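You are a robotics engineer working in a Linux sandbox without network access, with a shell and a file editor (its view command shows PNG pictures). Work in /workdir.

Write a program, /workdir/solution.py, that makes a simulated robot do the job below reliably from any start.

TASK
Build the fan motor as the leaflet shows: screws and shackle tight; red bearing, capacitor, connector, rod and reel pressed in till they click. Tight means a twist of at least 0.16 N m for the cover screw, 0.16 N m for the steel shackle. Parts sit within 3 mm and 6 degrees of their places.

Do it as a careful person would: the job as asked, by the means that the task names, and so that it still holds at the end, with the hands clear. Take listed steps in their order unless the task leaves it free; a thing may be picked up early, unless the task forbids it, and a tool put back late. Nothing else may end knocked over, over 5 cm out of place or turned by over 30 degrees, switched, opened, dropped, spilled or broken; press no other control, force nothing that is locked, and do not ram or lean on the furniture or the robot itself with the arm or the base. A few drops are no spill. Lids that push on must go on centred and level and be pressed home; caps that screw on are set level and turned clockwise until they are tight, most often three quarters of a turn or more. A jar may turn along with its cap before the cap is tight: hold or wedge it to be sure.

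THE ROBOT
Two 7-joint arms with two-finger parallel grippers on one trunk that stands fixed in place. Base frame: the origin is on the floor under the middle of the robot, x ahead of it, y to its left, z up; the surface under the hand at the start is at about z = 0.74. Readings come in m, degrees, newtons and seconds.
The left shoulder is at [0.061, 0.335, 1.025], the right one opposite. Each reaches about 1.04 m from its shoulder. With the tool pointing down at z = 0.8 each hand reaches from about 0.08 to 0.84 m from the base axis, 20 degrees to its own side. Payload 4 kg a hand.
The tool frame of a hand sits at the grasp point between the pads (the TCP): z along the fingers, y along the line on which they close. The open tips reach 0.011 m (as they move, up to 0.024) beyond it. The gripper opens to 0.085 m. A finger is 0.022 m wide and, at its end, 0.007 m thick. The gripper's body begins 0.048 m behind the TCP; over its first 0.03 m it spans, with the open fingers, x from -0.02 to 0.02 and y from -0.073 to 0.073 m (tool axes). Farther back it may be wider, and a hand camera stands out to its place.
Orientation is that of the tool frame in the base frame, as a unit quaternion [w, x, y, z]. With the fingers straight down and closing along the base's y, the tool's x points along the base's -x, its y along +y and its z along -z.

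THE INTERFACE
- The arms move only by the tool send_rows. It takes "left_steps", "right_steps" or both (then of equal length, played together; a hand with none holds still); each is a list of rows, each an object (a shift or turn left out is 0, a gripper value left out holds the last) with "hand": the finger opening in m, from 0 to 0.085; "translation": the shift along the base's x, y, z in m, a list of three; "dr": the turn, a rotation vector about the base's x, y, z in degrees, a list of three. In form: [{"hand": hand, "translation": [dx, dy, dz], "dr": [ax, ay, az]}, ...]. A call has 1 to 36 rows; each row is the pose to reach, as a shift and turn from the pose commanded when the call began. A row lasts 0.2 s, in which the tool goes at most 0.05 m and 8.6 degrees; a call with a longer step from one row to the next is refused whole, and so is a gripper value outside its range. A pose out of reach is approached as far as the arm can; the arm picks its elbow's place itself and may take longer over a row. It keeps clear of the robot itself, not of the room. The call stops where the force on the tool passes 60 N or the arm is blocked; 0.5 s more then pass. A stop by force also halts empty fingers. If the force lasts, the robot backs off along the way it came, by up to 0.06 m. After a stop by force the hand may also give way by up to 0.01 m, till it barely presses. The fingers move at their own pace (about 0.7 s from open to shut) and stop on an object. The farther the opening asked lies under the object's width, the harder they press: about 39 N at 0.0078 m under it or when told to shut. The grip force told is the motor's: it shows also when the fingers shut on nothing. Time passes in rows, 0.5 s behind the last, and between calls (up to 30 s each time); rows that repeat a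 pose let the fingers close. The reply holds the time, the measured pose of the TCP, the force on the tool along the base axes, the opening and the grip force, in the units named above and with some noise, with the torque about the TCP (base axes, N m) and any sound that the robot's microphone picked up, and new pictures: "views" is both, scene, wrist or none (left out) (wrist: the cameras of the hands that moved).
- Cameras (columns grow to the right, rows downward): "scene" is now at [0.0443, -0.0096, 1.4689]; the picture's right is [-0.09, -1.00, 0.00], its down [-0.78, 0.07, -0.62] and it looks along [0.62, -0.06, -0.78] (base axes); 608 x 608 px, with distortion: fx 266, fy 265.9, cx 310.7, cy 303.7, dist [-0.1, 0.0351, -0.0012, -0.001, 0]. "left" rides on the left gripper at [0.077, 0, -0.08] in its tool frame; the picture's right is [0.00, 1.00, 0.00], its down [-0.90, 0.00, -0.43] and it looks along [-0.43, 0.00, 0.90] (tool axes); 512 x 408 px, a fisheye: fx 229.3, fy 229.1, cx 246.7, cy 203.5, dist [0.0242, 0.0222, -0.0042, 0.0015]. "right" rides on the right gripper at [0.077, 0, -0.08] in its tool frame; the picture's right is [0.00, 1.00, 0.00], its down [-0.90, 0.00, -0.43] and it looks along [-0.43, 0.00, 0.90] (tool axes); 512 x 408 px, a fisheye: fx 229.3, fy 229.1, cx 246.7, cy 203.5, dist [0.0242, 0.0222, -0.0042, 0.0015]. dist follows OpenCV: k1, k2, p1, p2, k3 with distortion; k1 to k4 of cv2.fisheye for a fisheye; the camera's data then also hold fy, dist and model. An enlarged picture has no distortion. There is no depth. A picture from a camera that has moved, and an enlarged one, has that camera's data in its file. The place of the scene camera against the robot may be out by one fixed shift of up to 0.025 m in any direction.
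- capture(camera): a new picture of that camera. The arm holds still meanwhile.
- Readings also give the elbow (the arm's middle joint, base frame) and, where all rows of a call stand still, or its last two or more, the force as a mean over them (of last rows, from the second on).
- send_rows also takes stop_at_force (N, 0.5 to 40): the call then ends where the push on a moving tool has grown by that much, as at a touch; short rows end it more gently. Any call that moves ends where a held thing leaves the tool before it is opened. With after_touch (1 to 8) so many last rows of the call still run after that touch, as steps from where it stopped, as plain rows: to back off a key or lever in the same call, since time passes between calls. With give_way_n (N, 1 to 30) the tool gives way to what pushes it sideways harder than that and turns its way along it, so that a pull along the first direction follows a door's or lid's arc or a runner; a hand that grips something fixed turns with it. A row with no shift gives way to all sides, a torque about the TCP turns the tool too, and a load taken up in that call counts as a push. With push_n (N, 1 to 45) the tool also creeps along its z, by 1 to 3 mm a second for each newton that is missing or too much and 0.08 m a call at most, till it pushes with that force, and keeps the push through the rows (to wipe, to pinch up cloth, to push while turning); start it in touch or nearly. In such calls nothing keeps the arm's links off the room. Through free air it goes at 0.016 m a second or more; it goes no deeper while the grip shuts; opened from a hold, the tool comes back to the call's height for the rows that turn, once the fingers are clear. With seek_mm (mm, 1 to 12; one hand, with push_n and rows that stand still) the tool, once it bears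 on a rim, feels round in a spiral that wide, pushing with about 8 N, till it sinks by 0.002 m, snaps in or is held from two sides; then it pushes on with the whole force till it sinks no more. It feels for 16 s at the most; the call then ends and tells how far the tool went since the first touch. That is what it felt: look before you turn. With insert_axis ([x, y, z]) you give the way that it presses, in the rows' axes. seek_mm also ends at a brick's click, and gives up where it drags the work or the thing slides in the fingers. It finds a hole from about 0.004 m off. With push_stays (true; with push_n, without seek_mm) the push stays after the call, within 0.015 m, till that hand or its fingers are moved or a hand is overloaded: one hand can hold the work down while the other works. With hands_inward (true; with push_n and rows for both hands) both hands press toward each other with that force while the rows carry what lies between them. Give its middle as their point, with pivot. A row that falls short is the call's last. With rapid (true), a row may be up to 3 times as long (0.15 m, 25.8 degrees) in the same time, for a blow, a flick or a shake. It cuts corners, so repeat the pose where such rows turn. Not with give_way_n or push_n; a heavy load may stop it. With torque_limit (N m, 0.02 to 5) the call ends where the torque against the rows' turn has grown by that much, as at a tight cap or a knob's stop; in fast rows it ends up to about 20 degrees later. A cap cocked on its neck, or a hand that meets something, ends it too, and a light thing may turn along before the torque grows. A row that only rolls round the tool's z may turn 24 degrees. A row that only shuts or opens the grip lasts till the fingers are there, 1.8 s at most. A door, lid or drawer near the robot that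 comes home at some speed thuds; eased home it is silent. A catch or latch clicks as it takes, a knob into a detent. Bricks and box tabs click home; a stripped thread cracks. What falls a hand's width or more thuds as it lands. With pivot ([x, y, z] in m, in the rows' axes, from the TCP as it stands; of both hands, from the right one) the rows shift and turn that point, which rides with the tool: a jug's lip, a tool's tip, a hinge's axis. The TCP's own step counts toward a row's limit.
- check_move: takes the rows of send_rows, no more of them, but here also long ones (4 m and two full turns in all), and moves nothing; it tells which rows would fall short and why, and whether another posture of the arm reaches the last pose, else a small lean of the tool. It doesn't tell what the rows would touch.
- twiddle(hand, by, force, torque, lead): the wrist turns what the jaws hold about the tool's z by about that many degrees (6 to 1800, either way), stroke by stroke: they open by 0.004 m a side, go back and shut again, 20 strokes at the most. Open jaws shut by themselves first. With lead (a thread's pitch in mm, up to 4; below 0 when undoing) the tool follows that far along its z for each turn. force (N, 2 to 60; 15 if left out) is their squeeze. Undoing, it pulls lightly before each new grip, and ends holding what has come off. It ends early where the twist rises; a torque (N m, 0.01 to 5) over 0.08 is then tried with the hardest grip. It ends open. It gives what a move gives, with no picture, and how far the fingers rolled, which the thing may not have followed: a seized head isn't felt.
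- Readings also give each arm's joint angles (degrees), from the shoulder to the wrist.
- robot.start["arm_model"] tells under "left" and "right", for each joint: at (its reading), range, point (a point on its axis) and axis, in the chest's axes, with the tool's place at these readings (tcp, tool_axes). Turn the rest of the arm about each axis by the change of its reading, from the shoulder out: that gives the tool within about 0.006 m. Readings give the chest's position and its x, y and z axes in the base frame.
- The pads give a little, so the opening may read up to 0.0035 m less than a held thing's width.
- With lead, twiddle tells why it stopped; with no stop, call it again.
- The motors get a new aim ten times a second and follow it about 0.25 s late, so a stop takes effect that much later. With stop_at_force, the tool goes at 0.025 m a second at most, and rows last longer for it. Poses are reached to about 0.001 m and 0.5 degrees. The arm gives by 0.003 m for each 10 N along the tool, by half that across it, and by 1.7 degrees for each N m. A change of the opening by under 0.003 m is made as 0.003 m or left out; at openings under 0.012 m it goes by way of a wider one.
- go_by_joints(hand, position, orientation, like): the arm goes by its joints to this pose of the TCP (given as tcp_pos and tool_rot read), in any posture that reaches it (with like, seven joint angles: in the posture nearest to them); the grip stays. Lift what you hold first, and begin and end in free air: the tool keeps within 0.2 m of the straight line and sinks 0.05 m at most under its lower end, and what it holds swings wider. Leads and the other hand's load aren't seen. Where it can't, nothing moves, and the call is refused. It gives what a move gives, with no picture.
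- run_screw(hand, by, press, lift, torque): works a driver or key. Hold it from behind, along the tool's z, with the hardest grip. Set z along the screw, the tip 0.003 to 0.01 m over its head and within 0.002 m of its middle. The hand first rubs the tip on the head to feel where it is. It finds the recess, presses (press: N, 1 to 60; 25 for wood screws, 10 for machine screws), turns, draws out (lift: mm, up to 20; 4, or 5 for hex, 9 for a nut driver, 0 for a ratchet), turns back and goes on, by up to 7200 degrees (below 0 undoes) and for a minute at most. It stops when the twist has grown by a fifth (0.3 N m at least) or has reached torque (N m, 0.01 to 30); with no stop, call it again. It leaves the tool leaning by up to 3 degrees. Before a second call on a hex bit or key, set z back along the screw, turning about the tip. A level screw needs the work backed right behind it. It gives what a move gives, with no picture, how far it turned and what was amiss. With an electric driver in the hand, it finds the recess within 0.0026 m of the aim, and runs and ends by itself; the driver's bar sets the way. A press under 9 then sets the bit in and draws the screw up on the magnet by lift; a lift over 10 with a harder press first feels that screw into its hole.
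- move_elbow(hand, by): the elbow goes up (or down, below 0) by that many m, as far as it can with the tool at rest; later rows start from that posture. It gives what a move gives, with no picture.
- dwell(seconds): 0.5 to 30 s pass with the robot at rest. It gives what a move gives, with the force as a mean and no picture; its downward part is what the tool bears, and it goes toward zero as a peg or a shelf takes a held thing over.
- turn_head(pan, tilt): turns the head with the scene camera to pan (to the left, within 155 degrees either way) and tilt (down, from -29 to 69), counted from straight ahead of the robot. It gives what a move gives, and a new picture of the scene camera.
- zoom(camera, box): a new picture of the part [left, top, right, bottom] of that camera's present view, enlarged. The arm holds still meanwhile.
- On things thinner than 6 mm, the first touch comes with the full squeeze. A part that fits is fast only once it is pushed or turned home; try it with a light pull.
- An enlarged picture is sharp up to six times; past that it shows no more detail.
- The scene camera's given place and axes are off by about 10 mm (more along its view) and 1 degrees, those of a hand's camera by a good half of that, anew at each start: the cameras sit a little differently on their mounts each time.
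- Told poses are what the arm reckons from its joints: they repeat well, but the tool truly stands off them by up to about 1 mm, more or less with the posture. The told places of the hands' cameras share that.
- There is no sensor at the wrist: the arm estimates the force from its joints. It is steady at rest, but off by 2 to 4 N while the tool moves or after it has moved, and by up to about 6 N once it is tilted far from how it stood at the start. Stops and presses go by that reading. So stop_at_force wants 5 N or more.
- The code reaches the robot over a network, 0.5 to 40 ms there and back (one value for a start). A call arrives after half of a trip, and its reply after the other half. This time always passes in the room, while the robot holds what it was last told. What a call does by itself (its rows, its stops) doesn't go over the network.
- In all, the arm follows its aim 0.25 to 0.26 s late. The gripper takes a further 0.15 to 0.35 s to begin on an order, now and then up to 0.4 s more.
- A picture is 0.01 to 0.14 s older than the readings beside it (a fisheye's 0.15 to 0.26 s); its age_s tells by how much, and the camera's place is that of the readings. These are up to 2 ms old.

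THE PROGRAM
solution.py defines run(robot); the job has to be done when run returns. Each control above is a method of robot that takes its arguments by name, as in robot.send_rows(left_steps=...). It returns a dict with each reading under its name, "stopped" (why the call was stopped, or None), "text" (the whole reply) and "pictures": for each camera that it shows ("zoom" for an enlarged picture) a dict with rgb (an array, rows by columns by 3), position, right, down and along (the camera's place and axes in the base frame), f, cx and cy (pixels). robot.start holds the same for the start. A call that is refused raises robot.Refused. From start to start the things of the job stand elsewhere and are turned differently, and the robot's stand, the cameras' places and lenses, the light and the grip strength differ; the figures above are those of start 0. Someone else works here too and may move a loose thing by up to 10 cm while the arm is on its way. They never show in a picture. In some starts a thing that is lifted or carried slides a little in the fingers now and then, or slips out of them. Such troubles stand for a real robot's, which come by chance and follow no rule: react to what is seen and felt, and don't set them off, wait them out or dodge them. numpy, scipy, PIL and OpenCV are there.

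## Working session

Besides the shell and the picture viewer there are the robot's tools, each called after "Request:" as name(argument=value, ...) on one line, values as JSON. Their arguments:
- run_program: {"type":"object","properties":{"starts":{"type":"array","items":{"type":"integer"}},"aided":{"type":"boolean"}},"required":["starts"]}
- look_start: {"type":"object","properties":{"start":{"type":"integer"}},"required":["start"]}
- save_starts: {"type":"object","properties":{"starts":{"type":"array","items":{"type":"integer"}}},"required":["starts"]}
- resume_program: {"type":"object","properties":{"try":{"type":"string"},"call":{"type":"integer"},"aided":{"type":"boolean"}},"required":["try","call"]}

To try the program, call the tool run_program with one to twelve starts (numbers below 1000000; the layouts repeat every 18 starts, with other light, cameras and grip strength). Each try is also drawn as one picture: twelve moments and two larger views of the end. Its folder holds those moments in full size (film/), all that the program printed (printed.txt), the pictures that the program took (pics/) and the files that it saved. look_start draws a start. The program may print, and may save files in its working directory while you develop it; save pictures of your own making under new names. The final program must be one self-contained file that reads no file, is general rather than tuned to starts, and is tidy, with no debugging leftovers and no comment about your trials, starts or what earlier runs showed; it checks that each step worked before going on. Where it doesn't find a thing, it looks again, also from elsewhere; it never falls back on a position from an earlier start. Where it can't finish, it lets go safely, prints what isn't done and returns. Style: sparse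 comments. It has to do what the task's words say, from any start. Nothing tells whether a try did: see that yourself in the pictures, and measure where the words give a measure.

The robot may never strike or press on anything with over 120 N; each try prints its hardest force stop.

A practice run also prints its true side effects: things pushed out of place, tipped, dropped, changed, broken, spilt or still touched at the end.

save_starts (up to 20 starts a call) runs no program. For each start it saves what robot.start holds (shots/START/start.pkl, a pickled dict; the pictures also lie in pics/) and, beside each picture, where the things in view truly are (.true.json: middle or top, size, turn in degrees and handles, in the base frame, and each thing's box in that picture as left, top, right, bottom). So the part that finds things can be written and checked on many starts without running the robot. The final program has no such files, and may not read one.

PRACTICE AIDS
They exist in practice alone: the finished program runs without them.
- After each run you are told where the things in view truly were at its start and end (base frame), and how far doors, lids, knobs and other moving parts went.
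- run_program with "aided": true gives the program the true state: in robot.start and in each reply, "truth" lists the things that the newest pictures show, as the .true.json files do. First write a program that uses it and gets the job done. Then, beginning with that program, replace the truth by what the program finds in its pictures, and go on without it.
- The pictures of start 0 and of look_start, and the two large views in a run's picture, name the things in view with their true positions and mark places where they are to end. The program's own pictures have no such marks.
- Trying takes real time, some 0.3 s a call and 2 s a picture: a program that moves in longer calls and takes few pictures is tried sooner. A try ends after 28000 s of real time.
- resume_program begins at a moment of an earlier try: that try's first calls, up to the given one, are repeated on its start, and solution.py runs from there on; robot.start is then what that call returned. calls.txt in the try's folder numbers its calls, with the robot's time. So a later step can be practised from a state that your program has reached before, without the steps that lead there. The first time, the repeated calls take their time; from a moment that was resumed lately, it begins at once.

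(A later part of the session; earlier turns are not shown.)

View /workdir/runs/033_start39/film.png

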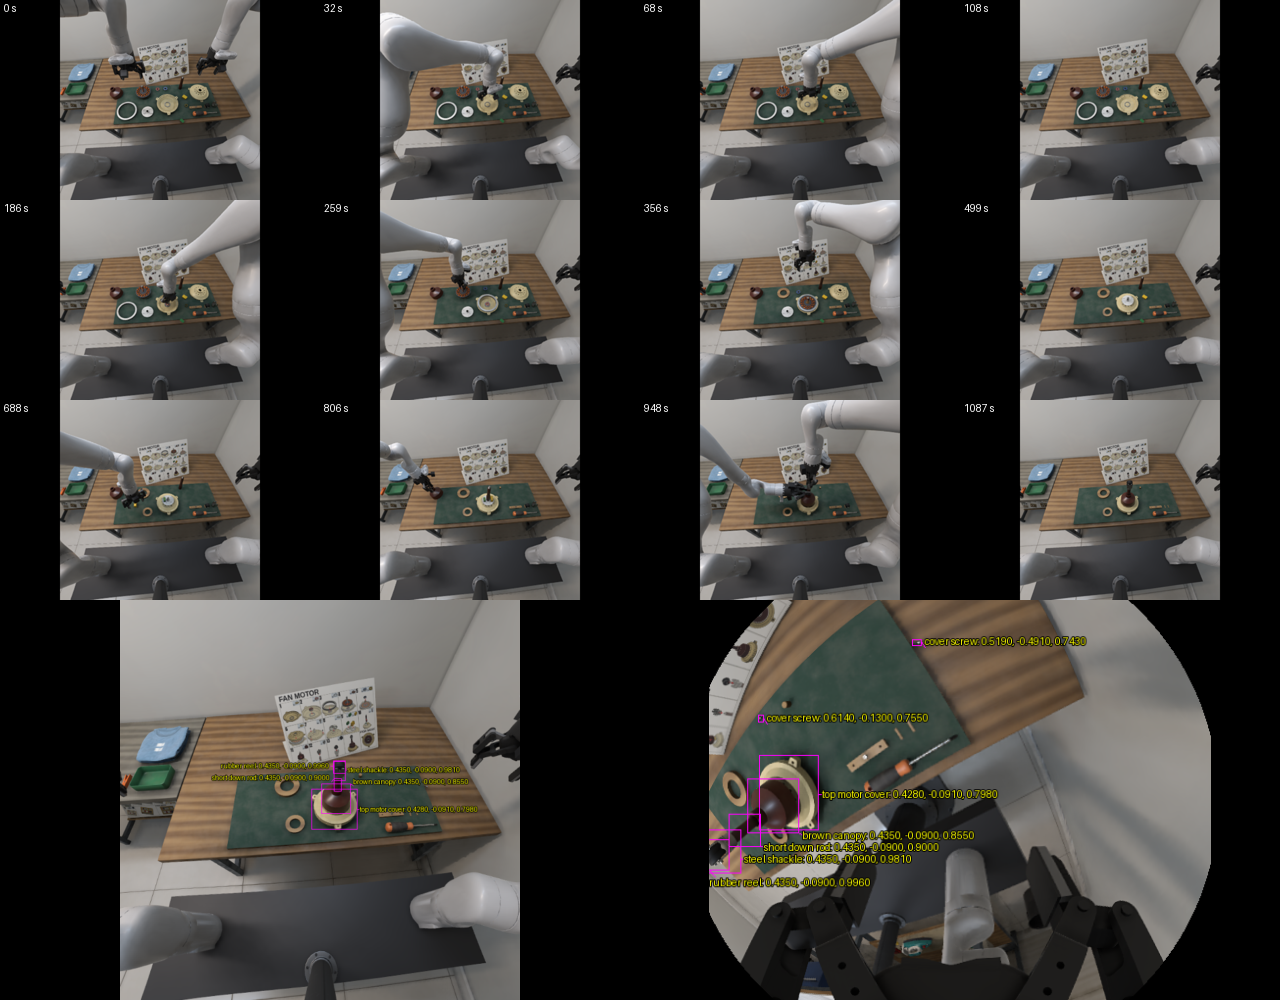

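```bash
cd /workdir; cat src/g_plan.py
```

```text
# ---------------------------------------------------------------- grasps and paths

# The tool's pose in the thing's frame; a grasp that is not final only serves to lay the thing down anew.
Grasps = namedtuple("Grasps", "R p width cost final")
Plan = namedtuple("Plan", "arm name grasp width start target final")
ALL_ROUND = range(-180, 180, 10)


def pinches(width, centre, half, depths, leans=(0,), sideways=(0,), R=np.eye(3), final=range(-180, 180)):
    """Grasps that close along y of R on a patch of contact. Depths are those of the tips past its centre."""
    contacts = np.mgrid[-1:1:7j, 0:1, -1:1:9j].reshape(3, -1).T * (half[0], 0, half[1])
    for lean, aside, depth in itertools.product(leans, sideways, depths):
        tool = turn(Y, lean) @ DOWN
        x, _, z = (contacts @ tool).T
        share = np.clip(np.minimum(11 - abs(x - aside), depth - z) / 2.5, 0, 1).mean()
        if share > (0.15 if half[0] else 0.3):
            place = centre + R @ tool @ (aside, 0, depth - finger_tip(width))
            yield R @ tool, place, width, 3 * (1 - share) ** 2 + (aside / 15) ** 2, lean in final and share > 0.3


def grasps(*groups):
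    return Grasps(*map(np.array, zip(*itertools.chain(*groups))))


def spread(*offsets):
    return (0, *offsets, *(-offset for offset in offsets))


def box_grasps(x, y, z):
    options = dict(depths=(-4, -1, 2, 5, 8, 11), sideways=spread(3, 6, 10, 15))
    return grasps(pinches(2 * x, z * Z, (y, z), leans=ALL_ROUND, R=turn(Z, 90), final=(0,), **options),
                  pinches(2 * y, z * Z, (x, z), leans=ALL_ROUND, final=(), **options),
                  pinches(2 * z, z * Z, (x, y), leans=ALL_ROUND[::3], R=ON_BACK, final=(), **options))


def race_grasps(width, height):
    return grasps(pinches(width, height / 2 * Z, (0, height / 2 - 0.5), (1, 2, 3.2), range(-100, 101, 10),
                          spread(4, 7), final=(-10, 0, 10)))


def stem_grasps(width, centre, half, depths):
    return grasps(pinches(width, centre * Z, (0, half), depths),
                  pinches(width, centre * Z, (0, half), (3, 6), [a for a in range(-110, 111, 10) if abs(a) > 20], final=()))


GRASPS = {
    "red bearing": race_grasps(32, 10),
    "blue bearing": race_grasps(35, 11),
    "spacer": race_grasps(22.8, 8),
    "ring": grasps(*(pinches(12.7, (0, 67.6, 7), (0, 7), (1, 3), R=turn(Z, a)) for a in (0, 180))),
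    "stator": stem_grasps(14.8, 79, 13, (13,)),
    "cover": grasps(*(pinches(48.2, 30 * Z, (0, 5), (4.3,), R=turn(Z, a)) for a in range(0, 120, 15))),
    "bracket": grasps(*(pinches(23.2, 14.4 * Z, (0, 4), (4,), R=turn(Z, a)) for a in (-90, 90))),
    "capacitor": box_grasps(18, 8.5, 13),
    "connector": box_grasps(14, 6.5, 9),
    "rod": stem_grasps(20.5, 105, 10, (10,)),
    "canopy": stem_grasps(35.8, 71, 7, (7,)),
    "shackle": grasps(pinches(29, 34 * Z, (12, 14), (12,), R=turn(Z, 90)),
                      *(pinches(width, 26 * Z, (13, 14), (-1, 2, 5, 8, 11), ALL_ROUND, spread(3, 6, 10, 15), R, ())
                        for width, R in ((29, turn(Z, 90)), (29.8, np.eye(3))))),
    "reel": grasps(pinches(33.4, 18 * Z, (0, 9), (4, 7), (60, 70, 80, 90, 100, 110, 120), final=(90,))),
    "driver": grasps(*(pinches(28.4, 124 * Z, (0, 9), (4, 6, 8, 10), (-90,), R=turn(Z, a)) for a in spread(11))),
    **dict.fromkeys(SCREWS, grasps(
        pinches(9, 13.5 * Z, (0, 1.5), np.arange(2, 5.1, 0.6), range(-180, 180, 5), spread(2, 4, 5, 6, 7, 8), final=range(-25, 16)),
        pinches(4.8, 5 * Z, (0, 4), (1.8, 2.6), (-110, -100, -90, 90, 100, 110), spread(2, 4, 6, 8), final=()),
        *(pinches(16.3, 8 * Z, (0, 2), (1.5, 2.3, 3), range(-40, 41, 5), spread(3, 5, 7),
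                  turn(Y, 10.5) @ turn(Z, -90) @ ON_BACK @ turn(Z, a), ()) for a in (0, 180)))),
}


def spins(count):
    return np.array([turn(Z, 360 * i / count) for i in range(count)])


# The turns about its middle that leave a thing looking the same.
SYMMETRIES = {name: spins(24) for name in GRASPS}
SYMMETRIES.update(cover=spins(3), bracket=spins(1), capacitor=spins(2), connector=spins(2), shackle=spins(2), driver=spins(1),
                  reel=np.concatenate([spins(24), spins(24) @ OVERTURNED]))


def levelled(name, pose):
    """The same pose, spun so that the y axis of a round thing lies level."""
    if len(SYMMETRIES[name]) < 24 and name != "driver" or min(pose.tilt, 180 - pose.tilt) < 2:
        return pose
    y = unit(np.cross(Z, pose.R[:, 2]))
    return Pose(pose.p, np.c_[np.cross(y, pose.R[:, 2]), y, pose.R[:, 2]])


def clearance(ground, R, p, width, play, thorough=True, slack=1):
    """How far the hand could sink at each of the tool's poses."""
    R, p = np.reshape(R, (-1, 3, 3)).transpose(0, 2, 1).astype(np.float32), np.reshape(p, (-1, 1, 3)).astype(np.float32)
    gaps = np.zeros(len(R))
    fingers, body = hand_points(round(float(width), 1), play, thorough)
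    for first in range(0, len(R), 200):
        some = slice(first, first + 200)
        gaps[some] = np.minimum(ground.widened(slack).gap(fingers @ R[some] + p[some]),
                                ground.widened(8 + slack).gap(body @ R[some] + p[some]) - 2)
    return gaps


def floor_margin(name):
    """The tips have to go right down to the floor for a screw."""
    return 0.15 if name in SCREWS else 1.25


def way_in(tool, height):
    """The pose from which the open fingers slide down on either side of a thing."""
    return tool + height * unit(Z - tool.R[2, 1] * tool.R[:, 1])


def path(arm, ground, start, goal, load=()):
    """Corners of a path that rises just enough to clear everything."""
    cloud = np.vstack([*(points[::3] for points in hand_points(0, 42)), *load])
    level = max(start.p[2], goal.p[2])
    poses = arm.route([goal.at_height(level)], 25, 12, start.at_height(level))
    level += max(0, 18 - min(ground.widened(18).gap(pose(cloud)) for pose in poses))
    if level > 1250:
        raise Trouble("there is no clear way")
    return [start.at_height(level), goal.at_height(level), goal]


class Holds:
    """The cost of each grasp on a thing in one of some poses, by arm, grasp and pose."""

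    def __init__(self, arms, name, poses, ground, thorough, drop=0, watched=False):
        self.thorough, self.given = thorough, poses
        table, middle = GRASPS[name], SHAPES[name].middle
        self.poses = [pose @ Pose(middle - R @ middle, R) for pose in poses for R in SYMMETRIES[name]]
        turns, places = np.array([q.R for q in self.poses]), np.array([q.p for q in self.poses]) + drop * Z
        lean = np.degrees(np.arccos(np.clip(-table.R[:, :, 2] @ turns[:, 2].T, -1, 1)))
        skew = np.degrees(np.arcsin(np.clip(abs(table.R[:, :, 1] @ turns[:, 2].T), 0, 1)))
        self.grasp, self.pose = np.nonzero((lean < 62) & (skew < (28 if thorough else 5)))
        self.R = turns[self.pose] @ table.R[self.grasp]
        self.p = places[self.pose] + np.einsum("kij,kj->ki", turns[self.pose], table.p[self.grasp])
        cost = ((lean / 45) ** 2 + (skew / 12) ** 2)[self.grasp, self.pose]
        if watched:
            steepness = self.R[:, 2] @ (0.6, 0, -0.8)
            cost += np.where(steepness > 0.42, 3 * np.maximum(0.8 - steepness, 0), np.inf)
        self.cost = cost + np.array([arm.strain(self.R, self.p) for arm in arms])
        checks = [(3, False, 1, np.inf)] + [(3, True, 1, np.inf), (6, True, 3, 1.0)] * thorough
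        for width, (play, dense, slack, penalty) in itertools.product(np.unique(table.width), checks):
            open_ = np.flatnonzero(np.isfinite(self.cost).any(0) & (table.width[self.grasp] == width))
            gaps = clearance(ground, self.R[open_], self.p[open_], width, play, dense, slack)
            self.cost[:, open_[gaps < floor_margin(name) + 0.3 * (not thorough)]] += penalty
        self.count = len(table.cost)

    def best(self):
        """The least cost by arm and grasp."""
        least = np.full((2, self.count), np.inf)
        for side in range(2):
            np.minimum.at(least[side], self.grasp, self.cost[side])
        return least

    def choose(self, side, grasp, like=None):
        options = np.flatnonzero(self.grasp == grasp)
        turning = 0 if like is None else 0.3 * (3 - np.einsum("kij,ij->k", self.R[options], like))
        return options[np.argmin(self.cost[side, options] + turning)]

    def forbid(self, side, option):
        self.cost[side, np.einsum("kij,ij->k", self.R, self.R[option]) > 2.93] = np.inf


def free_places(ground, board, radius, count):
    """Places on the board with the most level room round them."""
    free = (abs(ground.heights - board.p[2]) < 0.7).astype(np.uint8)
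    room, places = cv2.distanceTransform(free, cv2.DIST_L2, 3), []
    x, y = np.indices(room.shape) + (ground.corner - board.p[:2])[:, None, None]
    score = np.where(room > radius + 12, np.minimum(room, radius + 50) - 0.06 * np.hypot(2 * x + 40, y), -np.inf)
    while len(places) < count and np.isfinite(score.max()):
        best = np.unravel_index(score.argmax(), score.shape)
        places.append(board.p + (x[best], y[best], 0))
        score[np.hypot(x - x[best], y - y[best]) < 110] = -np.inf
    return places


def rough_pinches(name, pose):
    """The tool's poses, widths and costs of all sorts of pinches on a thing as it lies."""
    middle = pose(SHAPES[name].middle)
    for yaw, lean, aside in itertools.product(range(0, 360, 10), spread(20, 40), spread(3, 6, 8, 10, 12)):
        R = tool_turn(yaw) @ turn(Y, lean)
        points = (pose(SHAPES[name].skin) - middle) @ R
        covered = abs(points[:, 0] - aside) < 11
        points, share = points[covered], covered.mean()
        if share < 0.3:
            continue
        low, high = points[:, 1].min(), points[:, 1].max()
        near, far = points[points[:, 1] < low + 0.4].mean(0), points[points[:, 1] > high - 0.4].mean(0)
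        cost = (angle(far - near, Y) / 15) ** 2 + (aside / 7) ** 2 + (lean / 30) ** 2 + 3 * (1 - share)
        width = round(min(high - low, 70))
        for depth in (0.7, 1.5, 3, 6):
            place = aside, (low + high) / 2, max(near[2], far[2]) + depth - finger_tip(width)
            yield Pose(middle + R @ place, R), width, cost + 2 / depth


class Planner:
    """Finds a grasp that takes a thing to one of its seats, or else to a rest from which it gets there."""

    def __init__(self, arms, bench, name, seats, drop, preferred):
        self.arms, self.name, self.table = arms, name, GRASPS[name]
        self.board, self.ground, self.pose = bench.board, bench.relief(name), bench.places[name]
        self.start = Holds(arms, name, [levelled(name, bench.places[name])], self.ground, True, watched=True)
        self.seats = Holds(arms, name, seats, self.ground, True, drop)
        self.seats.cost[:, ~self.table.final[self.seats.grasp]] = np.inf
        self.own = self.table.cost + 0.6 * np.array([[arm is not preferred] for arm in arms])
        self.rests = None

    def list_rests(self):
        shape, self.rests = SHAPES[self.name], []
        faces = [(face, span) for face, span in LOOKS[self.name].faces if face is not OVERTURNED]
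        for place, (face, span) in itertools.product(free_places(self.ground, self.board, shape.radius, 4), faces):
            rest = self.ground.rest(shape, face, place) if face is not STANDING else Pose(place)
            for yaw in range(0, span if face is STANDING else 360, 30):
                pose = levelled(self.name, rest.turned(turn(Z, yaw), place))
                self.rests.append(Holds(self.arms, self.name, [pose], self.ground, False))

    def next_move(self):
        """The arm, the grasp and the holds at the end of the first move of the cheapest way."""
        while True:
            first, last = self.start.best() + self.own, self.seats.best()
            if self.rests is None and (first + last).min() > 7:
                self.list_rests()
            ends = [self.seats] + (self.rests or [])
            costs = np.array([last] + [rest.best() for rest in ends[1:]])
            onward = np.r_[0, np.full(len(ends) - 1, np.inf)]
            for _ in range(3):
                after = (costs + onward[:, None, None]).min(0) + self.table.cost
                onward[1:] = 4 + (costs[1:] + after).min((1, 2), initial=np.inf)
            total = first + costs + onward[:, None, None]
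            if not np.isfinite(total.min()):
                return None
            end, side, grasp = np.unravel_index(total.argmin(), total.shape)
            if ends[end].thorough:
                return side, grasp, ends[end]
            self.rests[end - 1] = Holds(self.arms, self.name, ends[end].given, self.ground, True)

    def rough_plan(self, make_ready):
        """Any pinch that gets the thing out of an awkward place."""
        options = [(cost + arm.strain(tool.R, tool.p), arm, tool, width)
                   for tool, width, cost in rough_pinches(self.name, self.pose)
                   if clearance(self.ground, tool.R, tool.p, width, 3)[0] > floor_margin(self.name) for arm in self.arms]
        for cost, arm, tool, width in sorted(options, key=lambda option: option[0])[:25]:
            make_ready(arm)
            with contextlib.suppress(Trouble):
                if np.isfinite(cost) and arm.reaches(path(arm, self.ground, arm.aim, way_in(tool, 45)) + [tool]):
                    return Plan(arm, self.name, self.pose.inv() @ tool, width, self.pose, None, False)
        raise Trouble(f"the fingers cannot get at the {self.name}")

    def plan(self, make_ready, entry):
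        for side, index, end in itertools.islice(iter(self.next_move, None), 25):
            arm, grasp = self.arms[side], Pose(self.table.p[index], self.table.R[index])
            source = self.start.choose(side, index)
            sink = end.choose(side, index, self.start.R[source])
            plan = Plan(arm, self.name, grasp, self.table.width[index], self.start.poses[self.start.pose[source]],
                        end.poses[end.pose[sink]], end is self.seats)
            make_ready(arm)
            pick, put = plan.start @ grasp, plan.target @ grasp
            corners, blame = [], (self.start, source)
            try:
                corners += path(arm, self.ground, arm.aim, way_in(pick, 45)) + [pick]
                if arm.reaches(corners):
                    blame, load = (end, sink), [grasp.inv()(SHAPES[self.name].skin)]
                    corners += path(arm, self.ground, way_in(pick, 30), put + (entry * plan.final + 25) * Z, load) + [put]
                    if arm.reaches(corners):
                        return plan
            except Trouble:
                pass
            blame[0].forbid(side, blame[1])
        return self.rough_plan(make_ready)
```

```bash
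cd /workdir/runs; grep -n -m3 -B7 "TROUBLE fitting the spacer" 033_start41/log.txt | cut -c1-190 | head -20; grep -m1 -B7 "TROUBLE fitting the capacitor" 033_start41/log.txt | cut -c1-190;  grep -m1 -B4 "TROUBLE fitting the cover" 033_start41/log.txt | cut -c1-190; echo; grep -m1 -B9 -A5 "force on the tool" 033_start40/log.txt | cut -c1-190
```

```text
85-326s c230 k48 study spacer True [637.9  -0.3 780.2] t91 err [-67.1 122.7  36.2] T t180 y-83.0 z740
86-326s c230 k50 misfit spacer 38.38 [155.6 -12.9 -11.8] 90.82 125.61 True
87-330s c231 k50     off [324.5 438.2 -70.8]
88-334s c233 k50     check left left hand would fall short: row 4 (row 4: joint 6 at its end (1 is at the shoulder); short by 0.031 m and 6.0 degrees; another posture of the arm reaches the 
89-334s c234 k50 plan spacer left False 24 [-16.4  -1.7   9.5] [ 0.1 -0.3 -0.9] ROUGH
90-341s c238 k50   recheck spacer 0.40 [-1.6 -0.3 -0. ]
91-354s c245 k51   grip spacer 0.00 24 [633.9   4.9 796.4] [ 0.1 -0.3 -0.9] [636.3  -0.6 780.2] t91 err [-68.7 122.4  36.2] T t180 y-83.0 z740
92:354s c245 k51 TROUBLE fitting the spacer the fingers did not close on the spacer
93-355s c246 k51 == fitting the spacer
94-362s c253 k51   likeness 0.54 0
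95-362s c253 k51 study spacer True [637.3   0.1 780.6] t90 err [-67.7 123.1  36.6] T t180 y-83.0 z740
96-362s c253 k53 misfit spacer 38.22 [155.  -12.6 -11.4] 90.17 131.64 True
97-362s c254 k53 plan spacer left False 24 [-17.2   1.8   3.9] [ 0. -0. -1.] ROUGH
98-366s c256 k53   recheck spacer 0.41 [-1.6 -1.4 -0. ]
99-378s c263 k54   grip spacer 0.00 24 [635.5  -2.  797.9] [-0. -0. -1.] [635.6  -1.4 780.6] t90 err [-69.4 121.6  36.6] T t180 y-83.0 z740
100:378s c263 k54 TROUBLE fitting the spacer the fingers did not close on the spacer
101-380s c264 k54 == fitting the spacer
102-385s c270 k54   likeness 0.54 0
103-385s c270 k54 study spacer True [637.1   0.  780.6] t90 err [-67.9 123.   36.6] T t180 y-83.0 z740
104-385s c270 k56 misfit spacer 38.18 [154.8 -12.6 -11.4] 90.16 131.63 True
1508s c1324 k312   likeness 0.59 0.57
1508s c1324 k312 study connector True [485.4  34.3 830.3] t5 err [0.4 0.3 7.3] T t0 y-91.0 z814
1508s c1324 k314 misfit connector 0.60 [0.2 0.3 0.9] 5.37 1.35 True
1508s c1324 k314 == fitting the capacitor
1513s c1329 k314   likeness 0.76 0
1513s c1329 k314 study capacitor True [626.6   4.6 760.7] t90 err [-0.4 -0.4  0.7] T t90 y-156.0 z752
1513s c1329 k316 misfit capacitor 35.75 [149.2   9.6 -60.7] 90.00 -143.14 False
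1516s c1330 k316 TROUBLE fitting the capacitor send_rows was refused: row 1 steps farther than a row can; nothing moved
1054s c833 k261     check right right hand would fall short: row 8, 9, 10 (row 8: joint 1 at its end (1 is at the shoulder); short by 0.057 m and 23.0 degrees; another posture of the arm rea
1054s c835 k261     check right right hand would fall short: row 8, 9, 10 (row 8: joint 1 at its end (1 is at the shoulder); short by 0.057 m and 23.0 degrees; another posture of the arm rea
1054s c836 k261 plan cover right False 70 [12.8  3.9 21.1] [ 0.6 -0.2 -0.8] ROUGH
1067s c843 k261   recheck cover 0.93 [0.1 0.1 0. ]
1071s c846 k262 TROUBLE fitting the cover the fingers met something on the way to the cover

479s c348 k74 == fitting the cover
484s c354 k74   likeness 0.91 0.97
484s c354 k74 study cover True [376.2 -89.3 798.9] t0 err [ 0.2 -0.3  0.9] T t0 y-90.0 z781
484s c354 k76 misfit cover 0.26 [-0.2  0.6  0.1] 0.14 0.24 True
484s c354 k76 == fitting the screw 1
492s c359 k76   likeness 0.62 0
492s c359 k76 study screw 1 True [ 352.3 -368.1  756.2] t79 err [ 0.3 -1.1  1.2] T t78 y-156.0 z748
492s c359 k78 misfit screw 1 72.92 [ -81.9 -201.8  -23.6] 79.21 -22.63 True
497s c362 k78 plan screw 1 left False 16.30 [-22.4   5.1  12.2] [-0.2 -0.4 -0.9] [-0.  0. -1.] [412.6 131.4 754.6]
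506s c365 k78     STOP stopped in row 11 (left hand): the force on the tool passed its limit at 62 N (the readings are from after the stop) (hand on the other arm); the commanded pose is now
506s c365 k78 TROUBLE fitting the screw 1 the left arm stopped: stopped in row 11 (left hand): the force on the tool passed its limit at 62 N (the readings are from after the stop) (hand on 
506s c366 k78     STOP stopped in row 1 (left hand): the arm was blocked; the commanded pose is now the measured one
508s c367 k78     off [ 7.6 -9.7 52.6]
512s c369 k78 == fitting the screw 1
515s c371 k78 TROUBLE fitting the screw 1 send_rows was refused: row 1 steps farther than a row can; nothing moved
```

```bash
cd /workdir/runs; grep -n "spacer" 033_start41/log.txt | head -4 | cut -c1-170;  awk '$1>=222 && $1<=234' 033_start41/trace.txt | cut -c1-150; awk '$1>=1325 && $1<=1332' 033_start41/trace.txt| cut -c1-150; echo; awk '$1>=356 && $1<=372' 033_start40/trace.txt| cut -c1-150; cd ..; python3 dev/show.py 4 320 033_start41 49-52 >/dev/null
```

```text
16:121s c103 k21 found spacer 1.00 [ 705.5 -124.1  744.2] t0 err [ 0.5 -1.1  0.2] T t180 y-83.0 z740
81:306s c219 k46 == fitting the spacer
82:315s c224 k48 sought spacer 0 0.36 True 1.08 [ 705.5 -124.4  744.2] t0 err [ 0.5 -1.4  0.2] T t180 y-83.0 z740
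83:319s c225 k48 sought spacer 0 0.36 False 0.39 [636.5   3.  780.6] t90 err [-68.5 126.   36.6] T t180 y-83.0 z740
222 send_ r [ 649.1 -126.7  982.6] [  0.   0. -10.] [ 341. -190. 1305.] [ 28.  48.  24.  47. -18.  88. -10.] [ 0.  -0.1  1.2] 85.2
225 send_ r [ 329.6 -450.3 1079.2] [  0.   0. -10.] [  39. -344. 1445.] [ 18.  -4.  40. 103.   2.  80.  -8.] [-0.6  1.   0.7] 85.2
227 send_ r [581.4  31.  885.7] [ -0.   0. -10.] [ 315. -112. 1279.] [ 42.  52.  17.  54. -14.  75. -57.] [-2.2  0.1  0.9] 85.2
229 send_ r [655.1 -11.8 854.8] [ -0.   0. -10.] [ 372. -133. 1227.] [ 33.  61.  17.  42. -15.  79. -52.] [-0.1  0.   1.1] 85.2
231 send_ r [ 654.5  -11.8 1009.2] [  0.   0. -10.] [ 398. -153. 1202.] [ 28.  65.  16.   3. -16. 112. -58.] [-1.   0.1  0.6] 85.2
232 send_ r [ 330.1 -450.1 1079.7] [  0.   0. -10.] [  42. -339. 1445.] [  7.  -3.  30. 103.   2.  80.  -8.] [-1.3 -0.1 -0.7] 85.2
1326 send_ r [631.2 -57.3 866. ] [ -0.  -0. -10.] [ 370. -195. 1275.] [24. 54. -3. 55.  2. 72. 64.] [-0.4  0.8  0.8] 85.2
1328 send_ r [631.3  28.1 835.8] [ -0.  -0. -10.] [ 381. -142. 1221.] [31. 62. -2. 42.  2. 76. 57.] [-1.   0.3  2. ] 85.2
1330 send_ r [ 631.    27.5 1009.1] [  0.   0. -10.] [ 388. -132. 1200.] [ 32.  65.  -1.   2.   1. 112.  58.] [-0.2  1.1  1.5] 85.2
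1331 send_ r [ 630.2   27.6 1012.2] [ -0.   0. -10.] [ 387. -132. 1200.] [ 32.  65.  -1.   2.   1. 113.  58.] [-0.5  0.4  0.5] 85.2
1332 send_ r [ 629.5   27.2 1015.3] [  0.   0. -10.] [ 388. -132. 1200.] [ 32.  66.  -1.   1.   1. 113.  58.] [-1.3  0.1 -0.5] 85.2

356 send_ r [ 326.7 -315.7  862.6] [ -0.  -0. -10.] [ 154. -286. 1433.] [ 29.  14.  31. 134. -12.  34. -48.] [0.1 0.3 0.6] 85.3
358 send_ r [ 369.2 -388.9  832. ] [ -0.  -0. -10.] [ 228. -305. 1410.] [ 10.  23.  28. 129. -20.  32. -28.] [-0.6 -0.3 -0.5] 85.3
360 send_ r [ 329.9 -449.4 1079.4] [  0.  -0. -10.] [  39. -343. 1445.] [ 17.  -4.  38. 103.   2.  80.  -9.] [0.1 0.  1.6] 85.3
363 send_ l [ 338.7  166.4 1079.9] [ -1.  -2. -10.] [  75.  327. 1445.] [ 31.   2.  11. 100. -11.  80.   3.] [-1.8  0.   1.1] 22.0
364 send_ l [ 346.  -119.3 1080.1] [-2. -3. -9.] [ 187.  213. 1409.] [ 45.  24.  -2.  73. -20.  76.  30.] [0.6 0.1 1.5] 22.0
365 send_ l [ 335.7 -347.2  806.8] [-4. -4. -9.] [ 299.   20. 1180.] [ 53.  68.  -9.  42. -23.  66.  67.] [-2.1  1.4 -4. ] 22.0
366 send_ l [ 335.5 -344.7  786.6] [-4. -3. -9.] [ 304.   16. 1163.] [ 53.  71.  -9.  40. -22.  67.  66.] [ 0.4 -0.8 -3.4] 22.0
367 send_ l [ 348.7 -357.1  868.5] [-3. -4. -9.] [ 295.   29. 1201.] [ 53.  65.  -9.  37. -22.  70.  64.] [-0.2  2.1  1.3] 22.0
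368 send_ l [ 340.6 -347.5  817.5] [-4. -3. -9.] [ 302.   18. 1169.] [ 53.  70.  -9.  36. -22.  71.  64.] [-0.7  0.3  0.8] 22.0
369 send_ r [ 328.1 -449.8 1086.8] [ -1.  -1. -10.] [  47. -341. 1445.] [ 18.  -3.  35. 101.   7.  83. -14.] [0.6 0.3 0.2] 85.3
370 send_ l [ 338.5 -344.3  983. ] [-4. -3. -9.] [ 291.    6. 1161.] [ 55.  71.  -7.   2. -23. 102.  49.] [ 3.5  0.9 -8.1] 22.0
371 send_ l [ 337.4 -343.   983.5] [-4. -3. -9.] [ 291.    6. 1160.] [ 55.  71.  -8.   2. -23. 102.  49.] [ 2.4  0.9 -7.5] 22.0
372 send_ l [ 337.  -341.6  984.6] [-4. -3. -9.] [ 291.    6. 1161.] [ 55.  71.  -8.   2. -23. 102.  49.] [ 1.6  0.5 -8.1] 22.0
```

View /tmp/m.png

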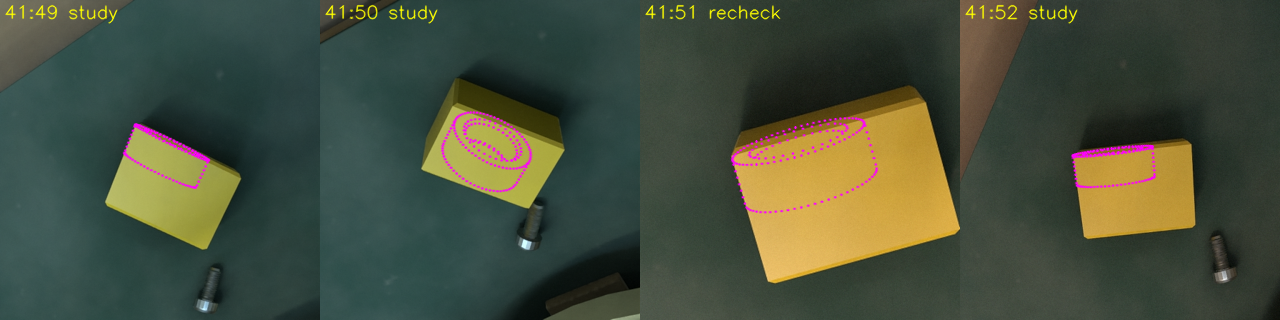

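```bash
cd /workdir/runs; grep -m1 -A22 "== fitting the capacitor" 033_start44/log.txt | cut -c1-170 | grep -v "found [a-z]"; grep -m1 -B3 "no clear way" 033_start44/log.txt | cut -c1-170; tail -4 033_start44/trace.txt | cut -c1-150; echo; grep -m1 -A12 "== fitting the ring" 033_start37/log.txt | cut -c1-200;  echo; grep -m1 -A16 "== fitting the ring" 033_start47/log.txt | cut -c1-200; echo;  grep -m1 -A8 "== fitting the bracket" 033_start37/log.txt | cut -c1-200
```

```text
735s c540 k108 == fitting the capacitor
743s c542 k108 TROUBLE fitting the capacitor there is no standpoint for the camera
743s c542 k108 == fitting the capacitor
743s c543 k108     check left left hand would fall short: row 2 (row 2: joint 6 at its end (1 is at the shoulder); short by 0.009 m and 0.0 degrees; another posture of th
743s c544 k108     check left left hand would fall short: row 2 (row 2: joint 6 at its end (1 is at the shoulder); short by 0.007 m and 1.0 degrees; another posture of th
743s c545 k108     check left left hand would fall short: row 3 (row 3: joint 4, 6 at its end (1 is at the shoulder); short by 0.021 m and 3.0 degrees; another posture of
743s c546 k108     check left left hand would fall short: row 2 (row 2: joint 6 at its end (1 is at the shoulder); short by 0.026 m and 2.0 degrees; another posture of th
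763s c576 k122     check right right hand would fall short: row 2, 3 (row 2: joint 6 at its end (1 is at the shoulder); short by 0.025 m and 0.0 degrees; another posture 
763s c577 k122     check right right hand would fall short: row 2, 3 (row 2: joint 6 at its end (1 is at the shoulder); short by 0.031 m and 2.0 degrees; another posture 
781s c609 k138 sought capacitor 1 0.36 True 0.41 [ 774.6 -111.3  765.6] t0 err [-3.4 -0.3  5.6] T t90 y11.0 z752
814s c610 k138 sought capacitor 1 0.36 False 0.36 none
814s c610 k138 sought capacitor 1 0.18 True 0.18 none
814s c610 k138 sought capacitor 1 0.18 True 0.18 none
814s c610 k138 sought capacitor 1 0.18 False 0.18 none
1178s c871 k252     off [  0.1  -0.2 -28.1]
1178s c871 k252 GAVE UP fitting the capacitor did not succeed
1178s c871 k252 == fitting the rod
1178s c871 k252 TROUBLE fitting the rod there is no clear way
908 send_ r [ 338.3 -424.3 1287.1] [  0.  -0. -10.] [  70. -342. 1446.] [ 78.  -2.  95.  61.   3. 118.  -9.] [-1.2  0.1  0.5] 85.2
909 send_ r [ 338.3 -424.3 1287.1] [  0.  -0. -10.] [  70. -342. 1446.] [ 78.  -2.  95.  61.   3. 118.  -9.] [-1.2 -0.1  0.5] 85.2
910 send_ r [ 338.3 -424.3 1287.1] [  0.  -0. -10.] [  70. -342. 1446.] [ 78.  -2.  95.  61.   3. 118.  -9.] [-1.2  0.   0.6] 85.2
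911 send_ r [ 338.3 -424.3 1287.1] [  0.  -0. -10.] [  70. -342. 1446.] [ 78.  -2.  95.  61.   3. 118.  -9.] [-1.3  0.   0.4] 85.2

203s c146 k30 == fitting the ring
210s c152 k30   likeness 0.70 0
210s c152 k30 study ring True [317.9 451.6 759.9] t1 err [0.9 0.6 0.9] T t0 y123.0 z752
210s c152 k32 misfit ring 108.62 [-66.  341.2 -21.7] 1.00 -1.52 True
210s c152 k32 TROUBLE fitting the ring the fingers cannot get at the ring
211s c153 k32 == fitting the ring
215s c158 k32   likeness 0.73 0
215s c158 k32 study ring True [318.3 452.1 759.2] t0 err [1.3 1.1 0.2] T t0 y123.0 z752
215s c158 k34 misfit ring 108.74 [-65.7 341.7 -22.4] 0.42 1.32 True
215s c158 k34 TROUBLE fitting the ring the fingers cannot get at the ring
217s c159 k34 == fitting the ring
220s c164 k34   likeness 0.73 0
220s c164 k34 study ring True [315.7 451.9 757.9] t1 err [-1.3  0.9 -1.1] T t0 y123.0 z752

203s c148 k30 == fitting the ring
213s c154 k30   likeness 0.82 0
213s c154 k30 study ring True [381.7 330.1 757.8] t1 err [-0.3  0.1 -1.2] T t0 y-11.0 z752
213s c154 k32 misfit ring 116.90 [-51.3 370.5 -23.5] 1.42 0.36 True
213s c156 k32 plan ring left True 12.70 [ 0.  67.6 27.8] [ 0. -0. -1.] [-0. -0. -1.] [433.1 -40.4 774.4]
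216s c158 k32   recheck ring 0.72 [ 0.2  0.5 -0. ]
228s c165 k33   grip ring 14.40 12.70 [439.7 296.5 780.2] [ 0. -0. -1.] [381.9 330.7 757.8] t1 err [-0.1  0.7 -1.2] T t0 y-11.0 z752
228s c166 k33   held [  0.  -67.4  21.1] [ -0.1 -67.6  21.6] 1.31 0.87
233s c169 k34   motor [ 0.6  0.  -0. ] 0.31 1.21
233s c170 k35   gauge 2.89 [ 0.6 -0.   1.8] [-2.6  0.6  0.5] 0.94 14.40
233s c170 k36   in hand [376.  -73.8 804.6] t3 err [ 0.   0.2 -0.4] T t2 y-41.0 z794
238s c172 k36   settled [ 0.3  0.  10.2] [0.2 0.2 0.2] [433.7 -40.4 791.9] t0 err [-0.3  0.6 -0.1] T t1 y-40.0 z782
239s c173 k36   lowered 7 [ 0.9 -0.4  4.1] 3.29 5.59 [-2.3  0.1 -1.8]
242s c175 k36 == fitting the ring
250s c182 k36   likeness 0.71 0.85
250s c182 k36 study ring True [433.2 -40.8 780. ] t2 err [-0.8  0.2 -1. ] T t0 y-40.0 z774
250s c182 k38 misfit ring 1.20 [-0.2 -0.3 -1.3] 2.15 -1.06 True

454s c357 k82 == fitting the bracket
468s c364 k82   likeness 0.83 0
468s c364 k82 study bracket True [334.3 260.8 764.6] t1 err [0.3 0.8 1.6] T t0 y-90.0 z754
468s c364 k84 misfit bracket 39.70 [-49.8 150.8 -56.5] 0.50 -0.02 True
472s c366 k84     check right right hand would fall short: row 4 (row 4: joint 4, 6 at its end (1 is at the shoulder); short by 0.011 m and 2.0 degrees; another posture of the arm reaches the last pos
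472s c367 k84     check right right hand would fall short: row 3 (row 3: joint 4, 6 at its end (1 is at the shoulder); short by 0.011 m and 1.0 degrees; another posture of the arm reaches the last pos
472s c368 k84     check right right hand would fall short: row 3 (row 3: joint 4, 6 at its end (1 is at the shoulder); short by 0.011 m and 1.0 degrees; another posture of the arm reaches the last pos
472s c369 k84     check right right hand would fall short: row 3 (row 3: joint 4, 6 at its end (1 is at the shoulder); short by 0.01 m and 1.0 degrees; another posture of the arm reaches the last pose
472s c370 k84     check right right hand would fall short: row 6, 7, 8 (row 6: joint 6, 7 at its end (1 is at the shoulder); short by 0.03 m and 64.0 degrees; another posture of the arm reaches the la
```

```bash
cd /workdir; cat src/e_bench.py; sed -n 1,200p dev/show.py | grep -n "^def \|^    return" | head -30
```

```text
# ---------------------------------------------------------------- the bench

ROOM = (790, -680)  # how far to the left and to the right of the board's middle the walls may begin
TIPS = [np.array([turn(turn(Z, a) @ X, by) for a in range(0, 360, 30)]) for by in (6, 2, 0.6)]


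class Relief:
    """Heights on a grid of millimetres."""

    def __init__(self, corner, heights):
        self.corner, self.heights = corner, heights
        self.wider = {}

    @staticmethod
    def of(triangles):
        normals = unit(normals_of(triangles))
        order = np.argsort(triangles[..., 2].mean(1))
        order = order[normals[order, 2] > 0.02]
        triangles, normals = triangles[order], normals[order]
        corner = np.floor(triangles[..., :2].min((0, 1))).astype(int)
        cells = triangles[..., 1::-1] - corner[::-1]
        numbers = paint(cells, (cells.max((0, 1)) + 2).astype(int))
        x, y = np.indices(numbers.shape) + corner[:, None, None]
        a, b, c = (np.c_[-normals[:, :2], np.einsum("ij,ij->i", normals, triangles[:, 0])] / normals[:, 2:]).T
        heights = np.minimum(a[numbers] * x + b[numbers] * y + c[numbers], triangles[..., 2].max(1)[numbers])
        return Relief(corner, np.where(numbers < 0, 0, heights).astype(np.float32))

    def raised(self, patches):
        heights = self.heights.copy()
        for patch in patches:
            low = patch.corner - self.corner
            high = low + patch.heights.shape
            if (low >= 0).all() and (high <= heights.shape).all():
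                piece = heights[low[0]:high[0], low[1]:high[1]]
                np.maximum(piece, patch.heights, out=piece)
        return Relief(self.corner, heights)

    def widened(self, by):
        if by and by not in self.wider:
            last = (by - 1) % 3 + 1
            disc = (np.hypot(*np.mgrid[-last:last + 1, -last:last + 1]) <= last + 0.3).astype(np.uint8)
            self.wider[by] = Relief(self.corner, cv2.dilate(self.widened(by - last).heights, disc))
        return self.wider.get(by, self)

    def at(self, points):
        rows, columns = (np.clip((points[..., k] - float(self.corner[k] - 0.5)).astype(np.int32), 0, size - 1)
                         for k, size in enumerate(self.heights.shape))
        return self.heights.ravel()[rows * self.heights.shape[1] + columns]

    def gap(self, points):
        """How far each cloud of points could sink."""
        return (points[..., 2] - self.at(points)).min(-1)

    def is_level(self, place, radius):
        return np.ptp(self.at(place + np.mgrid[-1:1:15j, -1:1:15j, 0:1].reshape(3, -1).T * radius)) < 1

    def rest(self, shape, R, place):
        """The pose into which a thing tips while its middle stays over a place."""
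        points = shape.skin - shape.middle
        place = flat(place)
        gap = self.gap(points @ R.T + place)
        for tips in TIPS:
            for _ in range(8):
                gaps = self.gap(points @ (tips @ R).transpose(0, 2, 1) + place)
                if gaps.max() < gap + 0.01:
                    break
                R, gap = tips[gaps.argmax()] @ R, gaps.max()
        return Pose(place - gap * Z - R @ shape.middle, R)


class Bench:
    """What is known of the things on the table."""

    def __init__(self, board):
        self.places = {"board": board}
        self.patches = {}
        table = np.full((1300, 1700), board.p[2] - 12, np.float32)
        table[:, :850 + ROOM[1]] = table[:, 850 + ROOM[0]:] = 1600
        self.table = Relief(board.p[:2].astype(int) - (600, 850), table)
        self.backdrop = None

    @property
    def board(self):
        return self.places["board"]

    def find_backdrop(self, views):
        """Marks the leaflet and what lies beyond the table's front edge."""
        self.places["leaflet"] = refine(views, SHAPES["leaflet"], self.places["leaflet"], 16, (1e4, 1e4, 0, 0, 0, 1e4), rounds=9)
        grid = self.board(np.mgrid[-165:-320:-1, -380:380:10, -12:-11].transpose(1, 2, 3, 0)[:, :, 0])
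        wood = np.max([view.sample(view.mask("wood"), grid) for view in views], 0).mean(1)
        edge = -164 - np.flatnonzero(wood >= 0.5 * wood.max())[-1]
        floor = box(edge - 400, edge, -800, 800, -13, -12)
        tent = moved(prism([(-280, 0), (4, 0), (-135, 275)], -216, 216), Pose(R=turn(Z, 180) @ turn(X, 90)))
        self.backdrop = [split(self.board(floor.triangles), 4), split(self.places["leaflet"](tent.triangles), 3)]

    def triangles(self, *without):
        """All that may hide a thing. The board is taken a little low, so that it hides nothing that lies on it."""
        return [(pose - 1.5 * Z * (name == "board"))(SHAPES[name].triangles)
                for name, pose in self.places.items() if name not in without]

    def relief(self, *without):
        for name, pose in self.places.items():
            if self.patches.get(name, (None,))[0] is not pose:
                self.patches[name] = pose, Relief.of((pose - 8 * X * (name == "leaflet"))(SHAPES[name].triangles))
        return self.table.raised(self.patches[name][1] for name in self.places if name not in without)
3:def unplain(x):
7:    return x
8:def folder(run): return sorted(glob.glob(f'/workdir/runs/*{run}' if 'start' in run else f'/workdir/runs/{run}*'))[-1]
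9:def K(run,n):
20:def bench_of(e):
22:def tags(run,a=1,b=999):
23:    return [(n,pickle.load(open(f,'rb'))['tag']) for n in range(a,b+1) for f in glob.glob(f'{folder(run)}/k{n:03d}.pkl')]
24:def job_at(run,call):
27:def log(*a): print(*a)
```

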